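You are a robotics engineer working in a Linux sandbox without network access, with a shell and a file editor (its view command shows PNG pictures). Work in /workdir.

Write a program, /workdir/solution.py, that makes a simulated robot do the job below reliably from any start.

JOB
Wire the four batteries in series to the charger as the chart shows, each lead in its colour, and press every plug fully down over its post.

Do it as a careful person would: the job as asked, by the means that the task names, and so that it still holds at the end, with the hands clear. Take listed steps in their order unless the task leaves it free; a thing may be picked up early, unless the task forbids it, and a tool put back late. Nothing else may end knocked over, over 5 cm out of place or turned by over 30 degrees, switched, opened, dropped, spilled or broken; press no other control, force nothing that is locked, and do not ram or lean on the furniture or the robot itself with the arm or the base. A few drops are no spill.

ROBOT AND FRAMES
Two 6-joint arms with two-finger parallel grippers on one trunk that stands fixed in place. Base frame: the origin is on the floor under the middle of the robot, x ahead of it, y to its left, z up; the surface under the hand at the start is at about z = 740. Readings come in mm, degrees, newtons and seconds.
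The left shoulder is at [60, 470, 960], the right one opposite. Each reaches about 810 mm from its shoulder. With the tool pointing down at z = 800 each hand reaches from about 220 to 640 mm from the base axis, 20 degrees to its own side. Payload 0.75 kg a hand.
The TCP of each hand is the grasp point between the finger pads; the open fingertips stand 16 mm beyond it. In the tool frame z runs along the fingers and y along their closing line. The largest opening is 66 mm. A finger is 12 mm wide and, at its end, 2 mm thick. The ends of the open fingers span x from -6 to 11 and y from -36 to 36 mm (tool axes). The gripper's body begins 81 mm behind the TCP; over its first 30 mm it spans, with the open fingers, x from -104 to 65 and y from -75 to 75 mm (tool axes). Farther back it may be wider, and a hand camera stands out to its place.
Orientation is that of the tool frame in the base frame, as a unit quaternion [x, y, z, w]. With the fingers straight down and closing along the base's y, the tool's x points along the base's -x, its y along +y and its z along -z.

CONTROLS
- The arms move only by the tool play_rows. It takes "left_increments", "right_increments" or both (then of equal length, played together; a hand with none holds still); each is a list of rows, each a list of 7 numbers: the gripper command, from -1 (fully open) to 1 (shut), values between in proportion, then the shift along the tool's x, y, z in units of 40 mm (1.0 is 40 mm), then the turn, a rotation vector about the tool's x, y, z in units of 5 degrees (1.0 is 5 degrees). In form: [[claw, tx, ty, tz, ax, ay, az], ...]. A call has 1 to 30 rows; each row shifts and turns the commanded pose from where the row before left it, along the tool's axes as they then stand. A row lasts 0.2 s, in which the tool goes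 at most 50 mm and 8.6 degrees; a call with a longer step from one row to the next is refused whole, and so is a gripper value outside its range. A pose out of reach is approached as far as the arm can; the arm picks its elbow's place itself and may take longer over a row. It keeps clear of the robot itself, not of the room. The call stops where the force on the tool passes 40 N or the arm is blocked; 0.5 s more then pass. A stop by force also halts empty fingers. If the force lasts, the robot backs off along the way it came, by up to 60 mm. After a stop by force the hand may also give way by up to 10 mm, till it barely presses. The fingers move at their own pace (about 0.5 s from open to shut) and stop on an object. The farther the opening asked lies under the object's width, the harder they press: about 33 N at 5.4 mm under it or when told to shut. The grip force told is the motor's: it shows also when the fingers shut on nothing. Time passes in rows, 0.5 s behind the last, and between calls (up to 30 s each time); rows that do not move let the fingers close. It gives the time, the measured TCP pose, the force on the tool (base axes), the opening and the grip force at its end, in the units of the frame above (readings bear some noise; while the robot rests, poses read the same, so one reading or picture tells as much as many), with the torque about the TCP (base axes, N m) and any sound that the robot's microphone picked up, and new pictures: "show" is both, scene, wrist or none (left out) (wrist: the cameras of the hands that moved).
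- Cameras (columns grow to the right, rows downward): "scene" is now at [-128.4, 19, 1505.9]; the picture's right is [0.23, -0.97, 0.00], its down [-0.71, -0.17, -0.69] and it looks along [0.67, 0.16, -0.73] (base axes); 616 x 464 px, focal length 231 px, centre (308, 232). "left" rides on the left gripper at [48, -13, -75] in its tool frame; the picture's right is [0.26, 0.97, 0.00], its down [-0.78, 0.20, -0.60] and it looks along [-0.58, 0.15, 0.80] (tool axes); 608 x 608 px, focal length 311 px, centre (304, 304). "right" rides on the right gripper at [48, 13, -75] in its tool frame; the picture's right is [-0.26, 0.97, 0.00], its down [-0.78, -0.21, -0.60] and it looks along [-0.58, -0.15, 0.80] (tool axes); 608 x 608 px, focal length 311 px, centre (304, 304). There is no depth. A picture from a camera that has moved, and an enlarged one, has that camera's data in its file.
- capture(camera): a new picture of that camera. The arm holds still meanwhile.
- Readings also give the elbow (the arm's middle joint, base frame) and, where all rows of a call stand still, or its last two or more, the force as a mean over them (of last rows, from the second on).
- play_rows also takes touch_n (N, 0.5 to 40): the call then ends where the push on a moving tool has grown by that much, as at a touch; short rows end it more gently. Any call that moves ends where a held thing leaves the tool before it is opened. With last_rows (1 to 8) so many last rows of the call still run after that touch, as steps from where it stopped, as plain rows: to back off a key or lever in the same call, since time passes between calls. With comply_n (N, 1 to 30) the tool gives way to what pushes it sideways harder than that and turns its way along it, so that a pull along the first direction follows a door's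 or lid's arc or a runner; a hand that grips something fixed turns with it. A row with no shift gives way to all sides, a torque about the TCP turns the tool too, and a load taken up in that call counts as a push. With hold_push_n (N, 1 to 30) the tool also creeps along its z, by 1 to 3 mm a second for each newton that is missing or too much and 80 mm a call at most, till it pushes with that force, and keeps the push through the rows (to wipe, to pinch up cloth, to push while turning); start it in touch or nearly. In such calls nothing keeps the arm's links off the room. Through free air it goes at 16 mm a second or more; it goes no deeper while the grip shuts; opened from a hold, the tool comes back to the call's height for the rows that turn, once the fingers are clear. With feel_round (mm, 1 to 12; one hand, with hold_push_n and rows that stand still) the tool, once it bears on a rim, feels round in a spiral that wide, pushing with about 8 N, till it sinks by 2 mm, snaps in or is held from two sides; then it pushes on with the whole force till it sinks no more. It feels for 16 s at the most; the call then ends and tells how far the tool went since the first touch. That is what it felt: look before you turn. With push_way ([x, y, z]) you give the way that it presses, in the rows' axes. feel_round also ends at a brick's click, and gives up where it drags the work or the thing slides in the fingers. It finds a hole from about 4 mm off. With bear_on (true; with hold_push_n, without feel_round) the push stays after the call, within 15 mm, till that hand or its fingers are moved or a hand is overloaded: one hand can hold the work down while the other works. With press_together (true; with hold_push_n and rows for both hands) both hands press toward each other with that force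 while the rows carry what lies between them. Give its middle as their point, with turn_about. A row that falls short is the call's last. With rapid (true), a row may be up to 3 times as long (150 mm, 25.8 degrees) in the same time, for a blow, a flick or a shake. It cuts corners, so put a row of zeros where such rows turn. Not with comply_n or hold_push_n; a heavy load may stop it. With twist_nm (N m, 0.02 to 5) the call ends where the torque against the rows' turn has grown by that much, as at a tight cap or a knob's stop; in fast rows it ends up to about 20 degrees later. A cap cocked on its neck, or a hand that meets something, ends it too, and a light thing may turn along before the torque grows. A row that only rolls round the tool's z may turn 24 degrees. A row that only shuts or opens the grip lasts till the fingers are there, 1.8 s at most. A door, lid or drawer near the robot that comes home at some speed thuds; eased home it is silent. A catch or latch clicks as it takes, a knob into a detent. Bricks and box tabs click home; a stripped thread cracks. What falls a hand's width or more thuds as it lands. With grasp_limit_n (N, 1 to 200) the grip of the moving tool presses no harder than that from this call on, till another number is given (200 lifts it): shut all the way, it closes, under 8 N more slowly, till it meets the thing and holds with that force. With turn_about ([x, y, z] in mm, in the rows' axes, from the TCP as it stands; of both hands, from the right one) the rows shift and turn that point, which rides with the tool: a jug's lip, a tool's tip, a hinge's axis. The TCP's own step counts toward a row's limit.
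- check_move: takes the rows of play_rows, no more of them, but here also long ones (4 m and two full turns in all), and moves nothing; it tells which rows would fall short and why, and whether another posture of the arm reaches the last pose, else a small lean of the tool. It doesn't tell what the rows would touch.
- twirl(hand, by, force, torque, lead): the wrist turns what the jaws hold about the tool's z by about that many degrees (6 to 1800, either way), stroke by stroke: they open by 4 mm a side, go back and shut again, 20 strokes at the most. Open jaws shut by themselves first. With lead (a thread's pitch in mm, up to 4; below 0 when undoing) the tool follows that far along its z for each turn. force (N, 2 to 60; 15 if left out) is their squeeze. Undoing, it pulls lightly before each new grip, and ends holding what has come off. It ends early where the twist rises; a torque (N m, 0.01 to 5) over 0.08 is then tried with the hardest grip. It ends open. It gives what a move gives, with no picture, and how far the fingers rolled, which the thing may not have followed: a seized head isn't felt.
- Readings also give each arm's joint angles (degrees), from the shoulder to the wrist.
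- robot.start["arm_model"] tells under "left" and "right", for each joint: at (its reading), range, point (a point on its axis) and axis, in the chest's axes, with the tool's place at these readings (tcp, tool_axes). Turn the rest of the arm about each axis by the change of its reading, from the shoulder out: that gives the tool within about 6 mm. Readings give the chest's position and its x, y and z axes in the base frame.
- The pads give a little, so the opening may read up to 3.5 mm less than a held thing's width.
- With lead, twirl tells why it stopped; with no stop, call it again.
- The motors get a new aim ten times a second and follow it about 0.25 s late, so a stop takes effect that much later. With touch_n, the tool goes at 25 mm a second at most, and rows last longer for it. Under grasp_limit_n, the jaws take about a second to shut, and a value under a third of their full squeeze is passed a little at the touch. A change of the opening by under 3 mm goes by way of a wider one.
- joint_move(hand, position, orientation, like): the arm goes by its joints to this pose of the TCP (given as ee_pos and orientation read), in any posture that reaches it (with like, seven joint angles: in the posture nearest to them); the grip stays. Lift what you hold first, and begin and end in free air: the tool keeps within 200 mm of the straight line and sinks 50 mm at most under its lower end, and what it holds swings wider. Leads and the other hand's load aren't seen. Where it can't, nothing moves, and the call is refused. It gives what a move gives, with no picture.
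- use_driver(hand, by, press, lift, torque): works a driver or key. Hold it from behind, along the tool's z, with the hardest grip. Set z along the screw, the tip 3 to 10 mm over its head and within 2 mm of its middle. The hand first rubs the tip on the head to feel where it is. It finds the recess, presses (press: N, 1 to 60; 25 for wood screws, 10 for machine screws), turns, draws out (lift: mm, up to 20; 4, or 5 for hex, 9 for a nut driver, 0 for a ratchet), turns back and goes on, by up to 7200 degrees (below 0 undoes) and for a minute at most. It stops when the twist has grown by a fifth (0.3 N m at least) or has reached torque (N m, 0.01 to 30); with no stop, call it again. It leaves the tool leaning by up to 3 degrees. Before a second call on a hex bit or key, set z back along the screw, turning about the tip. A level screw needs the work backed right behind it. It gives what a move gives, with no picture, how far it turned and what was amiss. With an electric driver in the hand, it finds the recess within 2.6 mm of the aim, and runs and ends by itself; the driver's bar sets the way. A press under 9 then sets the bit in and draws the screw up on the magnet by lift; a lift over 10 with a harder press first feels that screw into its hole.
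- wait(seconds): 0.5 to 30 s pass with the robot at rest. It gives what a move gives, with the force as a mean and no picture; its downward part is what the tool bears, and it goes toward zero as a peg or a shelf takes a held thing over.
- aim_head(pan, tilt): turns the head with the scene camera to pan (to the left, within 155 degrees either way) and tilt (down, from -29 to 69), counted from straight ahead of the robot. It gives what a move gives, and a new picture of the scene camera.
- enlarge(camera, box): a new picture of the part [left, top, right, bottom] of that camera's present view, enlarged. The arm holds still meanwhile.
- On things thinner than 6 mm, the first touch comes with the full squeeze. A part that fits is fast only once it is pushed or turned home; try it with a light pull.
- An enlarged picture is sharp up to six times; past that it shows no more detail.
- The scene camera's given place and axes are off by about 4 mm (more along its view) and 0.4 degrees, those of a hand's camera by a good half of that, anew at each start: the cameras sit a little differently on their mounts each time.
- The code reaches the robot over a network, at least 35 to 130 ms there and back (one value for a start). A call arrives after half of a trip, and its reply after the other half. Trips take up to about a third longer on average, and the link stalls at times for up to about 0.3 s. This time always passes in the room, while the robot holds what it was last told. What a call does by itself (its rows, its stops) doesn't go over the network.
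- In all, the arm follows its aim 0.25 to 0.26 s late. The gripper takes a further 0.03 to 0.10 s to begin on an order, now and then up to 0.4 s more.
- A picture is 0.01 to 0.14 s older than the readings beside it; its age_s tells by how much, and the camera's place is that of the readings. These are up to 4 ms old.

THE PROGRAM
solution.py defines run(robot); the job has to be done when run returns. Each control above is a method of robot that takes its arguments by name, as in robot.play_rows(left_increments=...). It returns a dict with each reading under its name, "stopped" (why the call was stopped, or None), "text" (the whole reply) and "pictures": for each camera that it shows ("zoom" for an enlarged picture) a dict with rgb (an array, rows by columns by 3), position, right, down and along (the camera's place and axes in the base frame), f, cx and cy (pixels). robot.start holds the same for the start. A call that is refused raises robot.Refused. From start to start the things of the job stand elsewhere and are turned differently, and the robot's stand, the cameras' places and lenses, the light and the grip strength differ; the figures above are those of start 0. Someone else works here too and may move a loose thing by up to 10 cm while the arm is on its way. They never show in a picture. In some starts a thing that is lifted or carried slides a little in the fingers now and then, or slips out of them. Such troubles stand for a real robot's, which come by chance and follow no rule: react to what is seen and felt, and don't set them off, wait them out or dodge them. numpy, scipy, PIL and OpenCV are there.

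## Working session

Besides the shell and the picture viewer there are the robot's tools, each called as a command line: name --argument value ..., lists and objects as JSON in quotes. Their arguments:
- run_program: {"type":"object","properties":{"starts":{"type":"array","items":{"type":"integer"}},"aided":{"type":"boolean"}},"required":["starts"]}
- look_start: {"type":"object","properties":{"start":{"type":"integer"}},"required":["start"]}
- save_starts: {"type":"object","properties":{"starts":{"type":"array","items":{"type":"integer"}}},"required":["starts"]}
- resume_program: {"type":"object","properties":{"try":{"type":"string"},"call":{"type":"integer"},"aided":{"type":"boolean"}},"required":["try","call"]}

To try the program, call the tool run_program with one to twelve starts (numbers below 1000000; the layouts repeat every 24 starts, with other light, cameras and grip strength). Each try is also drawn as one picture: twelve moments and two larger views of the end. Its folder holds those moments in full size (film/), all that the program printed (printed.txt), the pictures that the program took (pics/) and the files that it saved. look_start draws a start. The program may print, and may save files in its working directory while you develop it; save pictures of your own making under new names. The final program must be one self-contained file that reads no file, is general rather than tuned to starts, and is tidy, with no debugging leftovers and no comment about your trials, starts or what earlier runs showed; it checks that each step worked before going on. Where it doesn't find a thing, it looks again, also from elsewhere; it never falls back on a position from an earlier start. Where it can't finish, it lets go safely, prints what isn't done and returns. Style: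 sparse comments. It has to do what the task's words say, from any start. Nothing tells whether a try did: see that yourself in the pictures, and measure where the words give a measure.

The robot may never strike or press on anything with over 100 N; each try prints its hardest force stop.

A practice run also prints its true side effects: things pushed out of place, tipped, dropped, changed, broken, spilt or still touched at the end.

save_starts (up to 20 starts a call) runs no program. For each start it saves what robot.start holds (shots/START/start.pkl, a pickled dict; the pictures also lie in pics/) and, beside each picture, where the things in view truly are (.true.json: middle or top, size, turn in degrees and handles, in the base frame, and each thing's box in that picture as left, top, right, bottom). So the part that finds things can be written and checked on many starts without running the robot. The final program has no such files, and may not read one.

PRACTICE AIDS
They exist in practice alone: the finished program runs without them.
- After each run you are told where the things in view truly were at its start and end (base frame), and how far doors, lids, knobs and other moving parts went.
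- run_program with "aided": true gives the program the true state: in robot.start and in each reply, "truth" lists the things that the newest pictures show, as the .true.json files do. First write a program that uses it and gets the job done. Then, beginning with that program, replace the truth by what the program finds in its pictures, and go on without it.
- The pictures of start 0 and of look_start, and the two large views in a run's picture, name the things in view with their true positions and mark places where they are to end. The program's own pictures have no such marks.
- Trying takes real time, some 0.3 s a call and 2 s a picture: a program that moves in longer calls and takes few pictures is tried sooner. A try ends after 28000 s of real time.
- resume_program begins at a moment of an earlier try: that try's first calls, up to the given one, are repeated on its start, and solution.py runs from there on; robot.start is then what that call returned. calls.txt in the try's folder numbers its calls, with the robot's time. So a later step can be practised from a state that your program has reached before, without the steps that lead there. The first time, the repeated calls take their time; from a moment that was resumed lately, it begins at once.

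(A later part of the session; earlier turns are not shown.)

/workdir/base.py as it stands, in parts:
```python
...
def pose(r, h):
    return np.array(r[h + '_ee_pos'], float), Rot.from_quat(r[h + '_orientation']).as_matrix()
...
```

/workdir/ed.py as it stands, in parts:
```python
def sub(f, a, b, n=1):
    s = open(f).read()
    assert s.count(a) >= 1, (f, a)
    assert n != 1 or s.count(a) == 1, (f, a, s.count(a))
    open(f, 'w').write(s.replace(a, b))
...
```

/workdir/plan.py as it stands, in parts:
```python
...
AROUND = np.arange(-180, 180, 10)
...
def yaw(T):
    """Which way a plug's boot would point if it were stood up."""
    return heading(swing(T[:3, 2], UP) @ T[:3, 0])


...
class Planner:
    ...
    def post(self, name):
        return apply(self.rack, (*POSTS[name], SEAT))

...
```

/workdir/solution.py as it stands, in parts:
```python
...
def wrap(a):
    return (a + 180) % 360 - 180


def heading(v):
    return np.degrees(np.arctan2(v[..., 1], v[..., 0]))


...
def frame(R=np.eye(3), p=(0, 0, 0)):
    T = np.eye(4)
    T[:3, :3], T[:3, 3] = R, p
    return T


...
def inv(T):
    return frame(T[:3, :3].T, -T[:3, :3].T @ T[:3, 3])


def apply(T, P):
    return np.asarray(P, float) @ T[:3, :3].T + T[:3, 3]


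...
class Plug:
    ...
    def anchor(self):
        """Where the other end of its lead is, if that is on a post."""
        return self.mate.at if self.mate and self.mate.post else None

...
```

```bash
cd /workdir && sed -n 960,1400p solution.py
```

```text
    def look(self):
        """The hand camera's view, from the last move if that took a picture."""
        if self.side not in (self.reply.get('pictures') or ()):
            self.play([self.command], look=True)
        return self.view(self.reply['pictures'][self.side])

    def find_fingers(self, picture):
        view = View(picture)
        view.T = self.camera
        parts = [(P, 'black', None) for P in fingers(self.width)]
        (tips,), score = fit([view], parts, [self.tips], (3, 0.2), (12, 8, 5, 3, 2), view.eye,
                             [align(view, parts, self.tips, 35)])
        if score[0, 0] > 0.3 * score[0, 1]:
            self.tips = tips

    def find_rack(self, view, rack, span, pivot=(0, 0, TOP)):
        """Correct the arm's idea of the world by where the rack is seen."""
        start = align(view, RACK, rack, span) if span else rack
        (seen,), score = fit([view], RACK, [rack], (10, 2.5), (14, 10, 8, 5, 3, 2, 2), pivot, [start])
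        camera = rack @ inv(seen) @ view.T
        if score[0, 0] < min(60, 25 + 0.25 * score[0, 1]) or not self.learn(view.reading, camera @ inv(self.camera)):
            return False
        view.T = camera
        return True


# ---------------------------------------------------------------- planning

def side_grip(azimuth, tilt):
    """The fingers' frame in that of a plug which they hold by its sides, and the cost of that grip."""
    R, aside = ori(azimuth, tilt), abs(wrap(2 * azimuth)) / 2
    if aside <= 30:
        height, depth, cost = 3, 7 + 3.5 * ramp(abs(tilt), 25, 40), (aside / 40) ** 2
    else:  # the boot is under a finger, so only the plug's top can be held
        height, depth, cost = 4.3 + 4.7 * abs(R[2, 2]) + 5 * abs(R[2, 0]), 11, 3
    return frame(R, UP * height - depth * R[:, 2]), cost + min(((tilt - 30) / 22) ** 2, 2 + abs(tilt - 30) / 30)


def fine_grips():
    """The grips with which a plug can go onto a post, their costs, and how it leans with each when stood up."""
    found = []
    for azimuth, tilt in product(range(0, 360, 10), range(-50, 66, 5)):
        grip, cost = side_grip(azimuth, tilt)
        lean = np.clip(tilt - np.clip(tilt, -22, 35), -22, 22)
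        R = Rot.from_rotvec(lean * grip[:3, 1], degrees=True).as_matrix()
        found.append((grip, cost, frame(R, UP * (1 + abs(lean) / 7))))
    return map(np.array, zip(*found))


def rough_grips():
    """Grips that only serve to move a plug: those from the sides and below, and those by its two ends."""
    sides = [side_grip(azimuth, tilt)[0] for azimuth, tilt in product(range(0, 360, 15), range(-180, 180, 15))
             if abs(tilt) > 55 and (abs(tilt) <= 105 or abs(wrap(2 * azimuth)) <= 60)]
    ends = [frame(ori(azimuth, 90)) @ turned(roll, (0, 0, -9)) for azimuth in range(0, 360, 10) for roll in (-90, 90)]
    return np.array(sides + ends)


GRIPS, GRIP_COST, LEANS = fine_grips()
ROUGH = rough_grips()
# How a plug may be turned when it is let go on the table, upright or on its side, and the cost of that.
RESTS = [(turned(0, back=rise) @ frame(Rot.from_euler('X', roll, degrees=True).as_matrix()),
          4 * (abs(roll) > 45) + abs(rise) / 20 + abs(roll - round(roll / 90) * 90) / 20)
         for roll, rise in product((0, -20, 20, -90, 90, -70, 70, -115, 115), (0, -20, 20, 45))
         if rise < 45 or abs(roll) > 45]
AROUND = np.arange(-180, 180, 10)
LANDING = 197.0  # this far from a post the free plug of a lead is set down,
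LAID = 160.0  # and to about this distance it is drawn
SKEWS = (-45, 45)  # the boot on the post is turned so far from that way, to tip the free plug to a known side
LYING = ((21, 25), (30, 58), (37, 10), (54, 10), (75, 5))  # how it may then lie: turn of its top, rise of its boot
STOOD = 172.0  # this far from the post it stands upright
HANG = 270.0  # a plug this high above the table has its mate hanging free,
OVERHANG = 50.0  # this far out along the boot
TIPS = np.vstack([P[:4] * (1 - t) + P[4:] * t for P in fingers(OPEN) + fingers(21) for t in (0, 0.3)])
BODY = np.vstack([P[:4] * (1 - t) + P[4:] * t for P in fingers(OPEN) for t in (0.65, 1)] + fingers(OPEN, FINGER_ROOT)
                 + [lattice(-15, 15, -75, 75, -77, -77), lattice(35, 65, -30, 30, -79, -79),
                    lattice(65, 65, -30, 30, -110, -110), lattice(-115, -60, -21, 21, -95, -95),
                    lattice(-115, -115, -21, 21, -135, -135), box(-30, 30, -30, 30, -175, -135)])
JAW = lattice(0, 0, -24, 24, 15, 15, 8)


def yaw(T):
    """Which way a plug's boot would point if it were stood up."""
    return heading(swing(T[:3, 2], UP) @ T[:3, 0])


def placed(poses, P):
    return P @ np.swapaxes(poses[:, :3, :3], 1, 2) + poses[:, None, :3, 3]


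def likeness(poses, T):
    """3 for a pose that is turned as T is, 2.7 at about 30 degrees from it."""
    return np.einsum('nij,ij->n', poses[:, :3, :3], T[:3, :3])


def from_cables(P, plugs):
    """How far, seen from above, each point is from the cables of the plugs."""
    cables = np.vstack([p.cable for p in plugs if p.mate] + [np.full(3, 1e4)])
    return norm((P[..., None, :] - cables)[..., :2]).min(-1)


def landings(anchor, skew):
    """The poses that the free plug may come to rest in, given the plug on the post."""
    side, way = np.sign(skew), heading(anchor[:3, 0]) - 0.82 * skew
    if not skew:
        return [turned(way + 180, (*(anchor[:3, 3] + STOOD * toward(way))[:2], TABLE + 15))]
    spot, poses = (*(anchor[:3, 3] + LAID * toward(way))[:2], TABLE + 11), []
    for turn, rise in LYING:
        z, x = toward(way + side * turn), turned(way + side * (turn + 90), back=rise)[:3, 0]
        poses.append(frame(np.column_stack([x, np.cross(z, x), z]), spot))
    return poses


class Plan:
    """One pick and place, to a post or to the table. goal is the plug's pose at the end, landing its mate's place."""

    def __init__(self, cost, arm=None, plug=None, grip=None, goal=None, post=None, landing=None):
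        self.cost, self.arm, self.plug, self.grip = cost, arm, plug, grip
        self.goal, self.post, self.landing = goal, post, landing
        self.caught = False  # whether another lead has to be shaken off

    def route(self, start, held):
        """The hand's way from having lifted the plug to holding it above its goal."""
        if self.landing is not None:
            return self.laying(start, held)
        if self.post:
            return self.circling(start, shifted(self.goal, UP * 70) @ inv(held))
        return self.arm.sweep(start, shifted(self.goal, UP * 30) @ inv(held))

    def laying(self, start, held):
        """Lift the lead till its free plug hangs, set that down and draw it along."""
        arm, plug = self.arm, self.plug
        tail = plug.mate.at if plug.mate else np.array([EDGE + 10, plug.at[1], TABLE])
        back = unit((plug.at - tail) * [1, 1, 0])
        radius = min(norm(plug.at - tail), 205)
        rise = [tail + radius * (back * np.cos(a) + UP * np.sin(a)) for a in np.radians((25, 42, 60, 77))]
        rise = [p for p in rise if p[2] > start[2, 3]] + [np.append((tail + 45 * back)[:2], TABLE + HANG)]
        lift = [arm.within_reach(frame(start[:3, :3], p)) for p in rise]
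        boot = toward(yaw(self.goal))
        over = (self.landing - OVERHANG * boot)[:2]
        end = self.goal[:3, 3] + (20 * boot + 40 * UP if self.post else 20 * UP)
        high, low = (*over, TABLE + HANG), (*over, TABLE + 205)
        way = [*np.linspace(high, low, 6), *np.linspace(low, end, 10)]
        down = [arm.within_reach(frame(self.goal[:3, :3], p) @ inv(held)) for p in way]
        return lift + arm.sweep(lift[-1], down[0]) + down[:1] * 4 + down

    def circling(self, start, end):
        """Take a lead's second plug up and round the first."""
        arm, anchor = self.arm, self.plug.anchor
        out, to = start[:3, 3] - anchor, end[:3, 3] - anchor
        way = unit(out * [1, 1, 0])
        lift = [frame(start[:3, :3], anchor + way * min(s, out @ way) + UP * h) for s, h in ((160, -10), (125, 80))]
        lift = [arm.within_reach(T) for T in lift if T[2, 3] > start[2, 3]] or [start]
        out = lift[-1][:3, 3] - anchor

        def track(t):
            flat = toward(heading(out) + t * wrap(heading(to) - heading(out)))
            return anchor + flat * ((1 - t) * norm(out[:2]) + t * norm(to[:2])) + UP * ((1 - t) * out[2] + t * to[2])

        return lift + arm.sweep(lift[-1], end, track)


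def cheapest(plans):
    return min(plans, key=lambda plan: plan.cost, default=Plan(np.inf))


class Planner:
    def __init__(self, arms, rack):
        self.arms, self.rack = arms, rack
        self.plugs, self.tables = [], {}
        self.laid = {post: [] for post in POSTS}  # the ways in which a lead has already been laid from each post
        self.forgive()

    def forgive(self):
        self.failed, self.stood = [], 0

    def blame(self, arm, grips):
        """What the grips cost for being like one that has failed."""
        return sum(2 * ramp(likeness(grips, plan.grip), 2.7, 3) for plan in self.failed if plan.arm is arm)

    def update(self, plugs):
        self.plugs, self.tables = plugs, {}

    def post(self, name):
        return apply(self.rack, (*POSTS[name], SEAT))

    def posted(self, but=None):
        return [p for p in self.plugs if p.post and p is not but]

    def loose(self, but):
        """The plugs on the table, but for those of one lead."""
        return [p for p in self.plugs if not p.post and p not in (but, but.mate)]

    def room(self, P, plugs=(), blocks=BLOCKS):
        """Distance of points from the table, the rack and the plugs."""
        Q = apply(inv(self.rack), P).astype(np.float32)
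        d = np.full(Q.shape[:-1], np.inf)
        for block in blocks.astype(np.float32):
            d = np.minimum(d, norm(np.maximum(np.maximum(block[::2] - Q, Q - block[1::2]), 0)))
        for plug in plugs:
            for ball in plug.balls():
                d = np.minimum(d, norm(P - ball[:3]) - ball[3])
        return d

    def nearness(self, hands, plugs, blocks=BLOCKS):
        cost = np.zeros(len(hands))
        for P, least, enough in ((TIPS, 0.01, 3), (BODY, 4, 18)):
            ok = np.isfinite(cost)
            if ok.any():
                near = [p for p in plugs if norm(hands[ok, :3, 3] - p.at).min() < norm(P).max() + 50]
                d = self.room(placed(hands[ok], P), near, blocks).min(1)
                cost[ok] += np.where(d > least, 4 * ramp(d, enough, least) ** 2, np.inf)
        return cost

    def risk(self, arm, hands, plugs):
        """Cost of hand poses: it grows near joint limits and near things."""
        margin = arm.margin(hands)
        cost = np.where(margin > 0, 3 * ramp(margin, 14, 0) ** 2 + 4 * ramp(margin, 4, 0), np.inf)
        cost[margin > 0] += self.nearness(hands[margin > 0], plugs)
        return cost

    def access(self, arm, hands, plugs):
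        """The same for poses that are reached and left along the fingers."""
        cost = np.where(hands[:, 2, 2] < -0.4, 0, np.inf)
        for height in (0, 25, 48, 70):
            ok = np.isfinite(cost)
            if not ok.any():
                break
            T = hovering(hands[ok], height)
            if height:
                free = self.room(placed(T, BODY), plugs).min(1) > 5
                if height < 70:
                    free &= np.minimum(arm.margin(T), arm.margin(frame(p=UP * 0.73 * height) @ hands[ok])) > 0
                cost[ok] += np.where(free, 0, np.inf)
            else:
                cost[ok] = self.risk(arm, T, plugs)
        return cost

    def crowding(self, hands, others):
        """Cost of hand poses near loose plugs, or with the cable of one between the fingers."""
        cost = self.nearness(hands, others, BLOCKS[:0])
        if len(hands):
            jaws = placed(hands, JAW)
            cost += 10 * ramp(from_cables(jaws, others).min(1), 16, 8) * ramp(jaws[..., 2].min(1) - TABLE, 22, 14)
        return cost

    def grasp(self, arm, hands, plugs, cable=None):
        """Cost of taking hold at these hand poses, where a cable may arch overhead."""
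        cost = self.access(arm, hands, plugs)
        ok = np.isfinite(cost)
        if cable is not None and ok.any():
            P = (cable[2::3] - hands[ok, None, :3, 3]) @ hands[ok, :3, :3]
            cost[ok] += 4 * ramp(norm(P[:, :, None] - BODY).min((1, 2)), 22, 10)
        return cost

    def take(self, arm, plug, grips=GRIPS, costs=GRIP_COST):
        """Cost of each grip on a plug where it is; the one that the hand is ready for comes cheaper."""
        hands, mate, others = plug.pose @ grips, plug.mate, self.loose(plug)
        cable = None if plug.anchor is None else arch(plug.pose, mate.pose)
        cost = costs + self.grasp(arm, hands, self.posted(plug) + [mate] * bool(mate), cable) + self.blame(arm, grips)
        ok = np.isfinite(cost)
        cost[ok] += self.crowding(hands[ok], others)
        if mate and not mate.post:  # as it tips over, the trailing plug can hook a cable at its foot
            cost += 7 * ramp(from_cables(mate.at, others), 26, 18)
        if norm(arm.hand[:3, 3] - plug.at) < 110:
            cost -= 0.8 * ramp(likeness(hands, arm.hand), 2.5, 3)
        return cost

    def put(self, arm, post, after=None):
        """Cost of holding a plug on a post, by the way its boot points and by grip, and the wrist's winding.

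        after is a post that will have its plug by then.
        """
        if (arm, post, after) not in self.tables:
            hands = np.array([turned(a, self.post(post)) for a in AROUND])[:, None] @ GRIPS[None]
            cost = self.risk(arm, hands, [p for p in self.posted() if p.post not in (post, after)])
            if after:
                ok, coming = np.isfinite(cost), Plug(None, turned(180, self.post(after)))
                cost[ok] += np.maximum(self.nearness(hands[ok], [coming], BLOCKS[:0]) - 2.5, 0)
            cost[arm.margin(frame(p=UP * 70) @ hands) < 0] = np.inf
            hiding = GRIPS[:, 2, 0]  # how far the fingers come between the camera and the post
            cost += 6 * ramp(hiding, -0.2, 0.2) + np.where(hiding > 0.2, np.inf, 0)
            ok = np.isfinite(cost)
            cameras = (hands[ok] @ inv(arm.tips) @ arm.camera)[:, None, :3, :]
            rays = apply(self.rack, lattice(-55, 55, -176, 176, TOP, TOP)) - UP * 25 - cameras[..., 3]
            in_view = np.sum(unit(rays) * cameras[..., 2], -1) > 0.72
            cost[ok] += 5 * ramp(np.sum(in_view * ramp(norm(rays), 330, 150), -1), 14, 2)
            self.tables[arm, post, after] = cost, arm.winding(hands)
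        return self.tables[arm, post, after]

    def closing(self, arm, pose, anchor, post, after=None):
        """Cost of bringing a lead's second plug from pose to a post, the first being home at anchor."""
        cost, winding = self.put(arm, post, after)
        before, after = heading(anchor[:3, 3] - pose[:3, 3]), heading(anchor[:3, 3] - self.post(post))
        bow = wrap(AROUND - after)
        natural = wrap(after - before) + bow - wrap(yaw(pose) - before)
        best_bow = np.clip(-wrap(yaw(anchor) - after - 180), -55, 55)
        # The wrist has to turn the way that does not wind the cable up.
        unwound = abs(winding - arm.winding(pose @ GRIPS) - natural[:, None]) < 150
        return np.where(unwound, cost + (((bow - best_bow) / 45) ** 2)[:, None], np.inf)

    def second(self, plug, post):
        plans = []
        for arm in self.arms:
            cost = self.take(arm, plug) + self.closing(arm, plug.pose, plug.mate.pose, post)
            a, g = np.unravel_index(cost.argmin(), cost.shape)
            plans.append(Plan(cost[a, g], arm, plug, GRIPS[g], turned(AROUND[a], self.post(post)), post))
        return cheapest(plans)

    def chances(self, post, other, skew):
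        """The best hand poses for taking a free plug on to the other post, and their cost.

        They are given for each way that the boot on the first post may point, and each of its landings.
        """
        if (post, other, skew) not in self.tables:
            arms = [arm for arm in self.arms if self.put(arm, other, post)[0].min() < 12]
            table = self.tables[post, other, skew] = {}
            for i, boot in enumerate(AROUND):
                anchor = turned(boot, self.post(post))
                poses = landings(anchor, skew)
                spot = poses[0][:3, 3]
                if arms and self.room(spot + UP * 70, (), BLOCKS[:5]) > 48 and spot[0] < self.rack[0, 3]:
                    plugs = [p for p in self.posted() if p.post != post] + [Plug(None, anchor)]
                    costs = [[self.grasp(arm, pose @ GRIPS, plugs, arch(pose, anchor))
                              + self.closing(arm, pose, anchor, other, post).min(0) for arm in arms] for pose in poses]
                    costs = GRIP_COST + np.min(costs, 1)
                    best = costs.argsort(1)[:, :20]
                    table[i] = np.array(poses)[:, None] @ GRIPS[best], np.take_along_axis(costs, best, 1)
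        return self.tables[post, other, skew]

    def outlook(self, post, other, skew, others):
        """For each way that a first plug's boot may point, the likely cost of the second among other loose plugs."""
        expected = np.full(len(AROUND), np.inf)
        for i, (hands, costs) in self.chances(post, other, skew).items():
            ok, costs = costs < 16, np.minimum(costs, 16)
            costs[ok] += self.crowding(hands[ok], others)
            expected[i] = np.minimum(costs.min(1), 16).mean()
        beside = np.minimum(expected, 14)
        return (4 * expected + np.roll(beside, 1) + np.roll(beside, -1)) / 6

    def clutter(self, P, others):
        """Cost of laying a lead along the points P among other loose plugs."""
        cost = 0.0
        if others:
            cost += 8 * ramp(min(norm((P - p.at)[:, :2]).min() for p in others), 65, 25) ** 2
            cost += 2.5 * ramp(from_cables(P, others).min(), 28, 10)
        return cost + 20 * ramp(P[:, 0].min() - EDGE, 45, 10)

    def first(self, plug, post, other):
        """Bring a lead's first plug to a post, and lay the second where it can be taken next."""
        here, others, plans = self.post(post), self.loose(plug), []
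        takes = [self.take(arm, plug) for arm in self.arms]
        for skew in SKEWS:
            draws = [here + np.outer((LAID, LANDING), toward(boot - skew)) for boot in AROUND]
            laying = self.outlook(post, other, skew, others) + [self.clutter(P, others) for P in draws]
            for azimuth in self.laid[post]:
                laying += 4 * ramp(abs(wrap(AROUND - skew - azimuth)), 25, 5)
            for arm, take in zip(self.arms, takes):
                if (arm, post, skew) not in self.tables:
                    high = np.array([turned(boot, P[1] - OVERHANG * toward(boot) + UP * (HANG - SEAT))
                                     for boot, P in zip(AROUND, draws)])
                    self.tables[arm, post, skew] = 4 * ramp(arm.margin(high[:, None] @ GRIPS[None]), 2, -12)
                cost = take + self.put(arm, post)[0] + self.tables[arm, post, skew] + laying[:, None]
                a, g = np.unravel_index(cost.argmin(), cost.shape)
                plans.append(Plan(cost[a, g], arm, plug, GRIPS[g], turned(AROUND[a], here), post, draws[a][1]))
        return cheapest(plans)

    def stand(self, plug, other):
        """Stand a lead's free plug upright, where it can be taken on to the other post."""
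        anchor, others, plans = plug.mate, self.loose(plug), []
        outlooks = self.outlook(anchor.post, other, 0, others)
        for arm in self.arms:
            take = self.take(arm, plug)
            g = np.nonzero(take < 14)[0]
            for a, outlook in zip(AROUND, outlooks):
                astray = abs(wrap(a - yaw(anchor.pose)))
                if not len(g) or astray > 45 or outlook > 12:
                    continue
                (upright,) = landings(turned(a, anchor.at), 0)
                there = outlook + self.clutter(upright[None, :3, 3], others) + (astray / 25) ** 2 + 3 * self.stood
                for twist in (-20, 0, 20):
                    goals = upright @ turned(twist) @ LEANS[g]
                    hands = goals @ GRIPS[g]
                    turn = abs(arm.joints(hands) - arm.joints(plug.pose @ GRIPS[g])).max(1)
                    cost = take[g] + there + self.access(arm, hands, self.posted() + others)
                    cost += 20 * ramp(turn, 110, 190) + abs(twist) / 20
                    plans.append(Plan(cost.min(), arm, plug, GRIPS[g[cost.argmin()]], goals[cost.argmin()]))
        return cheapest(plans)

    def again(self, plug, turning):
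        """Press a plug on a post once more, or put it on afresh, turning its boot toward the lead's other end."""
        now = abs(wrap(AROUND - yaw(plug.pose))).argmin()
        astray = abs(wrap(AROUND - heading(self.post(OTHER_END[plug.post]) - plug.at)))[:, None]
        plans = []
        for arm in self.arms:
            cost, winding = self.put(arm, plug.post)
            cost = GRIP_COST + self.blame(arm, GRIPS) + cost[now] + cost + astray / 10
            cost[abs(winding - winding[now]) > (55 if turning else 5)] = np.inf
            a, g = np.unravel_index(cost.argmin(), cost.shape)
            plans.append(Plan(cost[a, g], arm, plug, GRIPS[g], plug.pose @ turned(AROUND[a] - AROUND[now]), plug.post))
        return cheapest(plans)

    def aside(self, plug, near):
        """Lay a lead out afresh on a free part of the table near a given point, best with its plugs upright."""
        spots, others = [], self.loose(plug)
        for x, y, a in product(range(345, 446, 25), range(-450, 451, 50), (-110, -90, -70, 70, 90, 110)):
            line = np.array([x, y, TABLE + 15]) + np.outer(np.linspace(0, SPAN, 12), toward(a))
            cost = norm((line.mean(0) - near)[:2]) / 100 + 2 * self.clutter(line, others)
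            cost += 10 * ramp(self.room(line + UP * 60, (), BLOCKS[:5]).min(), 80, 40)
            spots.append((cost, turned(a, line[0])))
        spots = sorted(spots, key=lambda spot: spot[0])[:30]
        grips, costs = np.vstack([GRIPS, ROUGH]), np.append(GRIP_COST, np.full(len(ROUGH), 7))
        plans = []
        for arm in self.arms:
            take = self.take(arm, plug, grips, costs)
            g = take.argsort()[:60]
            for (cost, spot), (rest, unrest) in product(spots, RESTS) if take.min() < np.inf else ():
                goal = spot @ rest
                goal[2, 3] = resting_height(goal) + 1
                hands = goal @ grips[g]
                high = frame(p=spot[:3, 0] * (SPAN - 10) + UP * HANG) @ hands
                cost += unrest + 6 * (goal[0, 2] > 0.7)  # a plug whose top faces the rack is hard to take again
                if cost + take.min() < cheapest(plans).cost:
                    cost = cost + take[g] + self.access(arm, hands, self.posted(plug) + others)
                    cost += 4 * ramp(arm.margin(high), 2, -12)
                    landing = apply(spot, (SPAN + 40, 0, 0))
                    plans.append(Plan(cost.min(), arm, plug, grips[g[cost.argmin()]], goal, None, landing))
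        return cheapest(plans)

    def passable(self, plan):
        """Whether the arm can go the whole way without the hand touching the rack or its plugs."""
        start = shifted(plan.plug.pose @ plan.grip, UP * 35)
        path = straight(start, plan.route(start, inv(plan.grip)), 40)
        posted = self.posted(plan.plug)
        return plan.arm.can_follow(path) and self.room(placed(path, BODY), posted).min() > 2

    def adapt(self, plan):
        """Turn the goal about its post a little, if the way that the plug has come to be held calls for it."""
        turns = np.arange(-48, 49, 8)
        goals = np.array([plan.goal @ turned(a) for a in turns])
        hands = goals @ inv(plan.arm.held)
        cost = self.risk(plan.arm, hands, self.posted(plan.plug)) + abs(turns) / 10 + 6 * ramp(abs(turns), 24, 48)
```

```bash
cd /workdir && sed -n 1400,1860p solution.py
```

```text
        cost = self.risk(plan.arm, hands, self.posted(plan.plug)) + abs(turns) / 10 + 6 * ramp(abs(turns), 24, 48)
        cost += 10 * ramp(plan.arm.margin(frame(p=UP * 60) @ hands), 1, -4)
        if cost.min() == np.inf:
            raise Retry(f'the {plan.plug.colour} plug cannot go onto {plan.post} the way it is held')
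        plan.goal, plan.grip = goals[cost.argmin()], inv(plan.arm.held)


# ---------------------------------------------------------------- the job

MOST_STEPS = 32
FLUSH = -1.2  # the height that the head's camera gives for a plug that is home


class Job:
    def __init__(self, robot):
        self.robot = robot
        self.arms = [Arm(robot, 'left'), Arm(robot, 'right')]
        self.home = {}  # post -> the plug on it
        self.plugs = []
        self.shaken = 0
        self.head = self.levelled = self.rack = self.bench = self.planner = self.plan = None

    def undone(self):
        return [post for _, *posts in CHART for post in posts if not (post in self.home and self.home[post].firm)]

    def next_link(self):
        """The colour and posts of the first lead that is not yet in place, and its plug that is, if any."""
        for colour, *posts in CHART:
            plugs = [self.home[post] for post in posts if post in self.home]
            if len(plugs) < 2:
                return colour, posts, plugs[0] if plugs else None

    # ------------------------------------------------------------ looking

    def overview(self):
        """The bench from the head, joined from three enlarged pictures."""
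        head = self.head
        far, near = head.project(np.array([[660, 0, TABLE + 140], [250, 0, TABLE]]))
        top, bottom = int(far[1]), int(near[1])
        width = min(int(np.ceil((bottom - top) * head.w / head.h)), head.w // 3)
        lefts = (head.w - 3 * width) // 2 + width * np.arange(3)
        tiles = [self.robot.enlarge(camera='scene', box=[int(x), top, int(x + width), bottom])['pictures']['zoom']
                 for x in lefts]
        return View({**tiles[0], 'rgb': np.hstack([tile['rgb'] for tile in tiles])})

    def prepare(self):
        """Find the rack, and learn from it where the head's camera and the hands truly are."""
        for pan, tilt in ((0, 50), (0, 44), (10, 54), (-10, 54)):
            self.head = View(self.robot.aim_head(pan=pan, tilt=tilt)['pictures']['scene'])
            view = self.overview()
            seen = find_rack(view)
            if seen is not None:
                break
        else:
            raise Retry('the batteries are not in sight')
        self.rack = turned(heading(seen[:3, 0]), view.on_plane(view.project(seen[:3, 3]), TABLE))
        self.levelled = self.rack @ inv(seen) @ view.T
        for arm in self.arms:
            arm.find_rack(arm.first_view, self.rack, 45)
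        self.planner = Planner(self.arms, self.rack)
        return view

    def survey(self):
        """With the hands out of the way, see that no plug has risen from its post and where the others lie."""
        for arm in self.arms:
            arm.park()
        view = self.bench = self.overview() if self.planner else self.prepare()
        view.T = self.levelled
        heights = {post: standing_proud(view, plug) for post, plug in self.home.items()}
        self.home = {post: plug for post, plug in self.home.items() if heights[post] is not None}
        usual = np.median([heights[post] for post in self.home] + [FLUSH] * 2)
        for post, plug in self.home.items():
            plug.firm &= heights[post] < usual + 0.85 * np.clip(plug.presses - 2, 1, 4)
            plug.mate = None
        open_ends = [self.home[a] if a in self.home else self.home[b] for _, a, b in CHART
                     if (a in self.home) != (b in self.home)]
        loose = []
        for colour in ('red', 'yellow', 'black'):
            missing = sum(post not in self.home for c, *posts in CHART if c == colour for post in posts)
            if missing:
                loose += loose_plugs(view, self.rack, colour, missing)
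        for plug in loose:
            before = (p for p in self.plugs if p.colour == plug.colour and norm(p.at - plug.at) < 12)
            plug.lead = next((p.lead for p in before), None)
        pair_up(view, loose + open_ends)
        self.plugs = list(self.home.values()) + loose
        self.planner.update(self.plugs)

    def search(self):
        """If the head does not see the plug that is needed next, look for it with the hands' cameras."""
        colour, _, anchor = self.next_link()
        for arm in self.arms:
            if anchor.mate if anchor else any(p.colour == colour and not p.post for p in self.plugs):
                return
            arm.travel(arm.lookout, look=True)
            view = arm.look()
            arm.find_rack(view, self.rack, 45)
            arm.park()
            found = [plug for plug in loose_plugs(view, self.rack, colour, 6)
                     if all(norm(plug.at - p.at) > 30 for p in self.plugs)][:1]
            if anchor:
                pair_up(view, found + [anchor])
            self.plugs += found

    def inspect(self, arm, plug):
        """Look at a plug from above it, and settle which way it lies."""
        view = arm.look()
        if plug.post:
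            return self.bearings(arm, view, plug.post, 45)
        scale = view.scale(plug.at)
        view.dull(scale)
        expected = view.project(plug.at)
        allowed = cv2.circle(np.zeros_like(view.hidden), tuple(map(int, expected)), int(45 * scale), 1, -1)
        spots = blobs(view, plug.colour, 11 * scale, allowed)
        if not spots:
            raise Retry(f'the {plug.colour} plug is no longer where it was')
        spot = min(spots, key=lambda uv: norm(uv - expected))
        centre = view.eye + view.ray(spot) * norm(plug.at - view.eye)
        plug.sights = plug.sights[:1] + plug.sights[1:][-1:] + [(view, centre)]
        poses, share = fit_plug(*zip(*plug.sights), plug.colour, plug.anchor)
        if share < 0.35 or norm(poses[-1][:3, 3] - plug.at) > 28:
            raise Retry(f'the {plug.colour} plug is no longer where it was')
        plug.pose[:3, :3] = poses[-1][:3, :3]
        plug.pose[2, 3] = resting_height(plug.pose)
        arm.shift(plug.at - poses[-1][:3, 3])

    def bearings(self, arm, view, post, span):
        view.hidden |= view.mask(*(apply(p.pose, PLUG) for p in self.home.values()), grow=2)
        if not any(arm.find_rack(view, self.rack, s, (*POSTS[post], TOP)) for s in (span, 60)):
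            raise Retry('the rack is not in sight')

    def see_held(self, arm, view, colour):
        """Follow the plug in the fingers, where it may have slid or turned."""
        def fitted(expected, start, slack):
            (pose,), ((hits, n),) = fit([view], parts, [expected], slack, (12, 8, 5, 3, 2, 2),
                                        starts=[start], joined=True)
            return hits / (n + 1e-9), pose

        parts, last = plug_parts(colour), arm.hand @ arm.held
        share, seen = fitted(last, last, (2, 5))
        enough = np.clip(share + 0.2, 0.45, 0.62)
        if share < enough:
            far = share < 0.42
            turns = product(range(-60, 61, 20), (0, -40, 40)) if far else product(range(-30, 31, 15), (0,))
            poses = [arm.hand @ turned(0, back=a) @ arm.held @ turned(b) for a, b in turns]
            share, seen = max((fitted(T if far else last, align(view, parts, T, 40), (5, 15)) for T in poses),
                              key=lambda found: found[0] - gap(found[1], last)[1] / 800)
        if share >= enough:
            arm.held = inv(arm.hand) @ seen
        view.hidden |= view.mask(*(apply(arm.hand @ arm.held, P) for P in (PLUG, BOOT)), grow=2)

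    def sight(self, plan, span=0):
        """The held plug in the frame of its seat, as the hand's camera sees the two."""
        arm = plan.arm
        view = arm.look()
        self.see_held(arm, view, plan.plug.colour)
        self.bearings(arm, view, plan.post, span)
        D = inv(frame(p=plan.goal[:3, 3])) @ arm.hand @ arm.held
        return D

    # ------------------------------------------------------------ choosing

    def above(self, plug):
        """The loose leads that lie on this plug's lead."""
        return [p for p in self.plugs if p.mate and not p.post and not p.mate.post and p not in (plug, plug.mate)
                and lies_under(self.bench, plug, p)]

    def close_link(self, anchor, other):
        """Bring the free plug to the other post; failing that, stand it up or lay the whole lead anew."""
        planner = self.planner
        if anchor.mate:
            plan = planner.second(anchor.mate, other)
            if plan.cost > 11:
                stand = planner.stand(anchor.mate, other)
                if stand.cost < min(plan.cost + 2, 20):
                    return stand
            if plan.cost < 17:
                return plan
        return planner.first(anchor, anchor.post, other)

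    def open_link(self, colour, posts):
        """Bring a lead's first plug to a post; failing that, lay that lead or one lying on it elsewhere."""
        planner = self.planner
        ends = [p for p in self.plugs if p.colour == colour and not p.post]
        free = [p for p in ends if p.mate and not self.above(p)]
        orders = [(a, b) for a, b in (posts, posts[::-1]) if POSTS[a][0] <= 0]
        # A plug whose mate is not seen goes first, for that may lie on the batteries.
        for group in ([p for p in ends if not p.mate], free):
            plans = [planner.first(p, *order) for p in group for order in orders]
            for plan in plans:
                plan.cost += 3 * (plan.post != posts[0])
                if colour == 'yellow' and plan.plug.mate:  # leads are used up from the right, as the posts are
                    plan.cost += (plan.plug.at[1] + plan.plug.mate.at[1]) / 300
            plan = cheapest(plans)
            if plan.cost > 24:
                plan = cheapest(planner.aside(p, planner.post(posts[0]) * [0.72, 0.7, 1]) for p in group)
            if plan.cost < np.inf:
                return plan
        return cheapest(planner.aside(p, (p.at + p.mate.at) / 2) for end in ends if end.mate for p in self.above(end))

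    def untangle(self, wanted):
        """A plan to part two leads if a plug of the one is caught on the cable of the other, else the one wanted."""
        loose = [p for p in self.plugs if p.mate and not p.post and not p.mate.post]
        caught = [(a, b) for a, b in product(loose, loose) if b not in (a, a.mate) and from_cables(a.at, [b]) < 11.5]
        if not caught or self.shaken >= 3:
            return wanted
        plug, other = min(caught, key=lambda pair: from_cables(pair[0].at, pair[1:]))
        both = plug, plug.mate, other, other.mate
        spot = other.cable[norm((other.cable - plug.at)[:, :2]).argmin()]
        # The cable springs away as it comes free, so it is the one to hold if that would be off the table.
        ends = both[2:] if spot[0] < plug.at[0] - 4 and min(other.at[0], other.mate.at[0]) < EDGE + 70 else both[:1]
        on_top = [p for p in self.above(ends[0]) if p not in both]
        if on_top and wanted.plug not in both:
            return wanted
        plan = cheapest(self.planner.aside(p, (p.at + p.mate.at) / 2) for p in on_top or ends)
        plan.caught = not on_top
        return plan if plan.cost < np.inf else wanted

    def miswired(self):
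        """The later plug of a link, if the cable from one of its posts turns out to end in a loose plug."""
        for colour, *posts in CHART:
            if all(post in self.home for post in posts):
                for plug, post in product((p for p in self.plugs if p.colour == colour and not p.post), posts):
                    if trace(self.bench, colour, self.home[post].pose, plug.pose)[1] > max(0.85, plug.link + 0.15):
                        return self.home[posts[1]]

    def choose(self):
        for plug in self.home.values():
            if not plug.firm:
                return self.planner.again(plug, plug.stubborn and OTHER_END[plug.post] in self.home)
        colour, posts, anchor = self.next_link()
        stray = self.miswired()
        for _ in range(5):
            if stray:
                plan = self.planner.aside(stray, stray.at * [0.65, 1, 1])
            elif anchor:
                plan = self.close_link(anchor, posts[posts[0] == anchor.post])
            else:
                plan = self.untangle(self.open_link(colour, posts))
            if plan.cost == np.inf:
                break
            if self.planner.passable(plan):
                return plan
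            self.planner.failed.append(plan)
        raise Retry(f'no way to take a {colour} lead')

    # ------------------------------------------------------------ handling

    def approach(self):
        """Go above the next plug and look, till the look bears the plan out."""
        plan = self.choose()
        for _ in range(5):
            self.plan, arm, plug = plan, plan.arm, plan.plug
            for other in self.arms:
                if other is not arm:
                    other.park()
            arm.claw = OPEN_CLAW
            arm.travel(arm.within_reach(hovering(plug.pose @ plan.grip, 70)), look=True)
            before = plug.pose.copy()
            self.inspect(arm, plug)
            if gap(before, plug.pose)[1] > 5:
                plan = self.choose()
            if plan.arm is arm and plan.plug is plug and gap(arm.hand, plug.pose @ plan.grip)[1] < 22:
                return plan
        raise Retry(f'no good view of the {plug.colour} plug')

    def pick(self, plan):
        arm, plug = plan.arm, plan.plug
        parts = plug_parts(plug.colour)
        clear = 0
        for height in (28, 0, 0, 0, 0):
            goal = hovering(plug.pose @ plan.grip, height)
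            if arm.force[2] > 14 and gap(arm.hand, goal)[0] < 15:  # fingertips that rest on the table do not slide
                clear += 1.5
                arm.move(shifted(goal, UP * 10), step=5)
            arm.move(shifted(goal, UP * clear), step=10, look=True)
            view = arm.look()
            if plug.post:
                self.bearings(arm, view, plug.post, 20)
            else:
                view.dull(view.scale(plug.at))
                (seen,), ((hits, n),) = fit([view], parts, [plug.pose], (6, 3), (14, 10, 8, 5, 3, 2, 2),
                                            starts=[align(view, parts, plug.pose, 25)], joined=True)
                if hits < 0.35 * n:
                    raise Retry(f'lost sight of the {plug.colour} plug')
                arm.shift(plug.at - seen[:3, 3])
                plug.pose[:3, :3] = seen[:3, :3]
            miss = (inv(shifted(plug.pose @ plan.grip, UP * clear)) @ arm.hand)[:3, 3]
            if not height and norm(miss * [1, 0.5, 1]) < 3:
                break
        arm.grip(1)
        by_ends = abs(plan.grip[2, 1]) > 0.5
        if abs(arm.width - (29 if by_ends else 21)) > 4:
            raise Retry(f'the fingers missed the {plug.colour} plug')
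        arm.held = inv(arm.hand) @ plug.pose
        axis = arm.held[:3, 2]
        arm.held[:3, :3] = swing(axis, axis * ([0, 1, 0] if by_ends else [1, 0, 1])) @ arm.held[:3, :3]
        arm.held[1, 3] = 0
        arm.trail, arm.free_lag = [arm.hand], arm.lag.copy()

    def lift(self, plan):
        arm, plug = plan.arm, plan.plug
        if plug.post:
            del self.home[plug.post]
            plug.post, plug.firm = None, False
            arm.move(shifted(arm.hand, UP * 8), step=2, push=-10)
        arm.move(shifted(arm.hand, UP * 35), step=8, look=True)
        self.see_held(arm, arm.look(), plug.colour)

    def carry(self, plan):
        arm = plan.arm
        if plan.post:
            self.planner.adapt(plan)
        route = plan.route(arm.hand, arm.held)
        for _ in range(2 * plan.caught):
            arm.move(route.pop(0), step=10)
            arm.shake()
        arm.move(*route, step=22, look=bool(plan.post))

    def mount(self, plan):
        """Lower the held plug over the tip of its post."""
        arm = plan.arm

        def lower(height, aim, span=0):
            if arm.margin(plan.goal @ inv(arm.held)) < 0.5 or gap(arm.held, inv(plan.grip))[1] > 12:
                self.planner.adapt(plan)
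            arm.move(shifted(plan.goal, (*aim, height)) @ inv(arm.held), step=6, look=True)
            return apply(self.sight(plan, span), (0, 0, -15)) - (*aim, -15)

        with suppress(Retry):  # from this high the rack may be out of view
            self.sight(plan, 45)
        for aim in [(0, 0)] * 3 + [(2.5, 0), (-2.5, 0), (0, 2.5), (0, -2.5)]:
            lower(31, aim, 25)
            lower(24, aim)
            if norm(lower(18.5, aim)[:2]) < 2.5:
                foot = lower(7, aim)
                if foot[2] < 11.5 and norm(foot[:2]) < 6:
                    return
        raise Retry(f'the {plan.plug.colour} plug does not go onto {plan.post}')

    def insert(self, plan):
        """Push the held plug down its post as far as the fingers' friction allows."""
        arm, plug = plan.arm, plan.plug
        plug.pose, plug.post = turned(yaw(arm.hand @ arm.held), plan.goal[:3, 3]), plan.post
        plug.sights = []
        self.home[plan.post] = plug
        if plan.landing is not None:
            self.planner.laid[plan.post].append(heading(plan.landing - plug.at))
        arm.sink((plug.pose @ inv(arm.held))[:3, :3], arm.held[:3, 3], plug.at, (2, 4, 6, 8, 10), 1.0)
        arm.let_go(NARROW_CLAW)

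    def see_posted(self, arm, plug):
        """The pose of a plug on its post, which may lean and stand proud."""
        view = arm.look()
        hidden = view.hidden.copy()
        self.bearings(arm, view, plug.post, 20)
        view.hidden = hidden
        seen = on_post(view, plug)
        if seen is None:
            del self.home[plug.post]
            raise Retry(f'the {plug.colour} plug did not stay on {plug.post}')
        return seen

    def press(self, arm, plug):
        """Press on top of a plug with shut fingers, and see and feel that it is fully down."""
        R = arm.hand[:3, :3]
        tip = FINGER[0 if R[2, 0] > 0 else 2] * [1, 0, 1]
        top = plug.at + 15 * UP
        plug.presses += 1
        for force in (20, 26, 26):
            for height in (14, 22, 30, 38):
                arm.move(frame(R, top + height * UP - R @ tip), step=10)
                if apply(arm.hand, tip)[2] > top[2] + 8:
                    break
            arm.grip(1, look=True)
            if arm.width > 6:
                arm.let_go()
                continue
            seen = self.see_posted(arm, plug)
            aim = apply(seen, (0, 0, 17))
            if norm(seen[:3, 3] - plug.at) < 3.5:
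                aim[:2] = top[:2]
            for _ in range(3):
                arm.move(frame(R, aim - R @ tip), step=4)
                if norm((apply(arm.hand, tip) - aim)[:2]) < 2.5:
                    break
            arm.sink(R, tip, top, (5, 12, force), -5)
            self.bearings(arm, arm.look(), plug.post, 20)
            felt = apply(arm.hand, tip) - top
            plug.pose = turned(yaw(seen), plug.at)
            plug.firm = -6 < felt[2] < 2.2 and norm(felt[:2]) < 9
            arm.move(arm.hand)
            if plug.firm:
                break
        arm.move(hovering(arm.hand, 30), step=15)
        if not plug.firm:
            raise Retry(f'the {plug.colour} plug does not go fully down on {plug.post}')
        self.planner.forgive()

    def step(self):
        for arm in self.arms:
            arm.trail = []
        if self.next_link():
            self.search()
        plan = self.plan = self.approach()
        arm, plug = plan.arm, plan.plug
        again = plug.post and not plug.firm
        if again and not plug.stubborn:
            return self.press(arm, plug)
        self.shaken += plan.caught
        self.pick(plan)
        self.lift(plan)
        if not again:
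            plug.presses = 0
            self.carry(plan)
        if plan.post:
            self.mount(plan)
            self.insert(plan)
            self.press(arm, plug)
        else:
            self.planner.stood += 1
            arm.move(shifted(plan.goal, UP * 8) @ inv(arm.held), step=8)
            arm.move(plan.goal @ inv(arm.held), step=4)
            arm.let_go()
            arm.move(hovering(arm.hand, 40), step=10)

    def recover(self):
        """Put back what is held and get the hands clear, as far as each move allows."""
        plan = self.plan
        if plan:
            self.planner.failed.append(plan)
            if plan.post and plan.arm.trail and plan.post not in self.home:
                # The plug may have ended on the post; the next survey tells.
                self.home[plan.post] = Plug(plan.plug.colour, plan.goal, plan.post)
        for arm in self.arms:
            for action in (arm.put_back, arm.withdraw, arm.resume, arm.park):
                try:
                    action()
                except Exception as trouble:
                    print('While getting clear:', trouble)


def run(robot):
    job = Job(robot)
    for steps_left in range(MOST_STEPS, -1, -1):
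        job.plan = None
        try:
            job.survey()
            if not job.undone():
                print('All plugs are down on their posts.')
                return
            if steps_left:
                job.step()
        except Exception as trouble:
            print('Starting the step anew:', trouble)
            job.recover()
    print('Not done: no plug is known to be fully down on', ', '.join(job.undone()))
```

```bash
cd /workdir && grep -n "D = inv(frame(p=plan.goal" -A4 job.py && grep -n "before, after = heading" -B3 -A8 plan.py && cat ed.py
```

```text
159:        D = inv(frame(p=plan.goal[:3, 3])) @ arm.hand @ arm.held
160-        log('  foot', apply(D, (0, 0, -15)) + [0, 0, 15], 'lean', D[:2, 2] * 57.3, 'F', arm.force)
161-        return D
162-
163-    # ------------------------------------------------------------ choosing
265-    def closing(self, arm, pose, anchor, post, after=None):
266-        """Cost of bringing a lead's second plug from pose to a post, the first being home at anchor."""
267-        cost, winding = self.put(arm, post, after)
268:        before, after = heading(anchor[:3, 3] - pose[:3, 3]), heading(anchor[:3, 3] - self.post(post))
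269-        bow = wrap(AROUND - after)
270-        natural = wrap(after - before) + bow - wrap(yaw(pose) - before)
271-        best_bow = np.clip(-wrap(yaw(anchor) - after - 180), -55, 55)
272-        # The wrist has to turn the way that does not wind the cable up.
273-        unwound = abs(winding - arm.winding(pose @ GRIPS) - natural[:, None]) < 150
274-        return np.where(unwound, cost + (((bow - best_bow) / 45) ** 2)[:, None], np.inf)
275-
276-    def second(self, plug, post):
def sub(f, a, b, n=1):
    s = open(f).read()
    assert s.count(a) >= 1, (f, a)
    assert n != 1 or s.count(a) == 1, (f, a, s.count(a))
    open(f, 'w').write(s.replace(a, b))
def cut(f, a, b, new):
    s = open(f).read()
    i = s.index(a); j = s.index(b, i) if b else len(s)
    open(f, 'w').write(s[:i] + new + s[j:])
```

```bash
cd /workdir && python3 - <<'E'
from ed import *
sub('job.py', """        D = inv(frame(p=plan.goal[:3, 3])) @ arm.hand @ arm.held
        log('  foot', apply(D, (0, 0, -15)) + [0, 0, 15], 'lean', D[:2, 2] * 57.3, 'F', arm.force)
        return D
""", """        D = inv(frame(p=plan.goal[:3, 3])) @ arm.hand @ arm.held  #dev
        log('  foot', apply(D, (0, 0, -15)) + [0, 0, 15], 'lean', D[:2, 2] * 57.3, 'F', arm.force)
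        return inv(frame(p=plan.goal[:3, 3])) @ arm.hand @ arm.held
""")
sub('plan.py', """        before, after = heading(anchor[:3, 3] - pose[:3, 3]), heading(anchor[:3, 3] - self.post(post))
        bow = wrap(AROUND - after)
        natural = wrap(after - before) + bow - wrap(yaw(pose) - before)
        best_bow = np.clip(-wrap(yaw(anchor) - after - 180), -55, 55)
""", """        now, then = heading(anchor[:3, 3] - pose[:3, 3]), heading(anchor[:3, 3] - self.post(post))
        bow = wrap(AROUND - then)
        natural = wrap(then - now) + bow - wrap(yaw(pose) - now)
        best_bow = np.clip(-wrap(yaw(anchor) - then - 180), -55, 55)
""")
E
cat fin.py | head -60; python3 fin.py; grep -n "def sight" -A9 solution.py; grep -n -i "log(\|debug\|#dev\|open(\|truth\|pickle" solution.py; cp solution.py final_a.py
```

```text
"""Build the final solution.py from the parts, without the development lines."""
import ast, re, sys
HEAD = '''"""Wire four batteries in series to their charger.

The head's camera finds the rack and the leads, and a hand's camera guides each plug onto its post, where it is
pressed home. The bench is surveyed anew before every step, so what has moved, slipped or risen is dealt with.
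"""
'''
src = ''.join(open(f).read() for f in 'vis.py model.py see.py kin.py arm.py plan.py job.py'.split())
lines = [l for l in src.split('\n') if not re.search(r'#dev|\blog\((?!sample)|checkpoint\(|DEBUG', l.replace('np.log(', ''))]
out = HEAD + '\n'.join(lines)
out = re.sub(r'\n+(# -{20,})', r'\n\n\n\1', out)
out = out.replace('as Rot\n\n\n#', 'as Rot\n\n#')
out = re.sub(r'\n{4,}', '\n\n\n', out).rstrip() + '\n'
tree = ast.parse(out)
open(sys.argv[1] if len(sys.argv) > 1 else 'solution.py', 'w').write(out)
# names defined but never used, and used but never defined
import builtins
loads, stores, attrs_l, attrs_s = set(), set(), set(), set()
for n in ast.walk(tree):
    if isinstance(n, ast.Name): (loads if isinstance(n.ctx, ast.Load) else stores).add(n.id)
    elif isinstance(n, ast.Attribute): (attrs_l if isinstance(n.ctx, ast.Load) else attrs_s).add(n.attr)
    elif isinstance(n, (ast.FunctionDef, ast.ClassDef)): stores.add(n.name)
    elif isinstance(n, ast.arg): stores.add(n.arg)
    elif isinstance(n, ast.alias): stores.add(n.asname or n.name)
    elif isinstance(n, ast.ExceptHandler) and n.name: stores.add(n.name)
print('unused', sorted(stores - loads - attrs_l), 'attrs', sorted(attrs_s - attrs_l))
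print('undefined', sorted(loads - stores - set(dir(builtins))))
for f in ast.walk(tree):
    if isinstance(f, ast.FunctionDef):
        l = {n.id for n in ast.walk(f) if isinstance(n, ast.Name) and isinstance(n.ctx, ast.Load)}
        s = {n.id for n in ast.walk(f) if isinstance(n, ast.Name) and isinstance(n.ctx, ast.Store)} | {a.arg for a in f.args.args}
        if s - l - {'_', 'self'}: print('  local', f.name, s - l - {'_', 'self'})
print(len(out.split('\n')), 'lines; long:', [i + 1 for i, l in enumerate(out.split('\n')) if len(l) > 120])
unused ['_', '__init__'] attrs []
undefined []
1856 lines; long: []
1551:    def sight(self, plan, span=0):
1552-        """The held plug in the frame of its seat, as the hand's camera sees the two."""
1553-        arm = plan.arm
1554-        view = arm.look()
1555-        self.see_held(arm, view, plan.plug.colour)
1556-        self.bearings(arm, view, plan.post, span)
1557-        return inv(frame(p=plan.goal[:3, 3])) @ arm.hand @ arm.held
1558-
1559-    # ------------------------------------------------------------ choosing
1560-
415:    light = np.log(sample(view.rgb, uv[None])[0].max(1) + 0.03)
```

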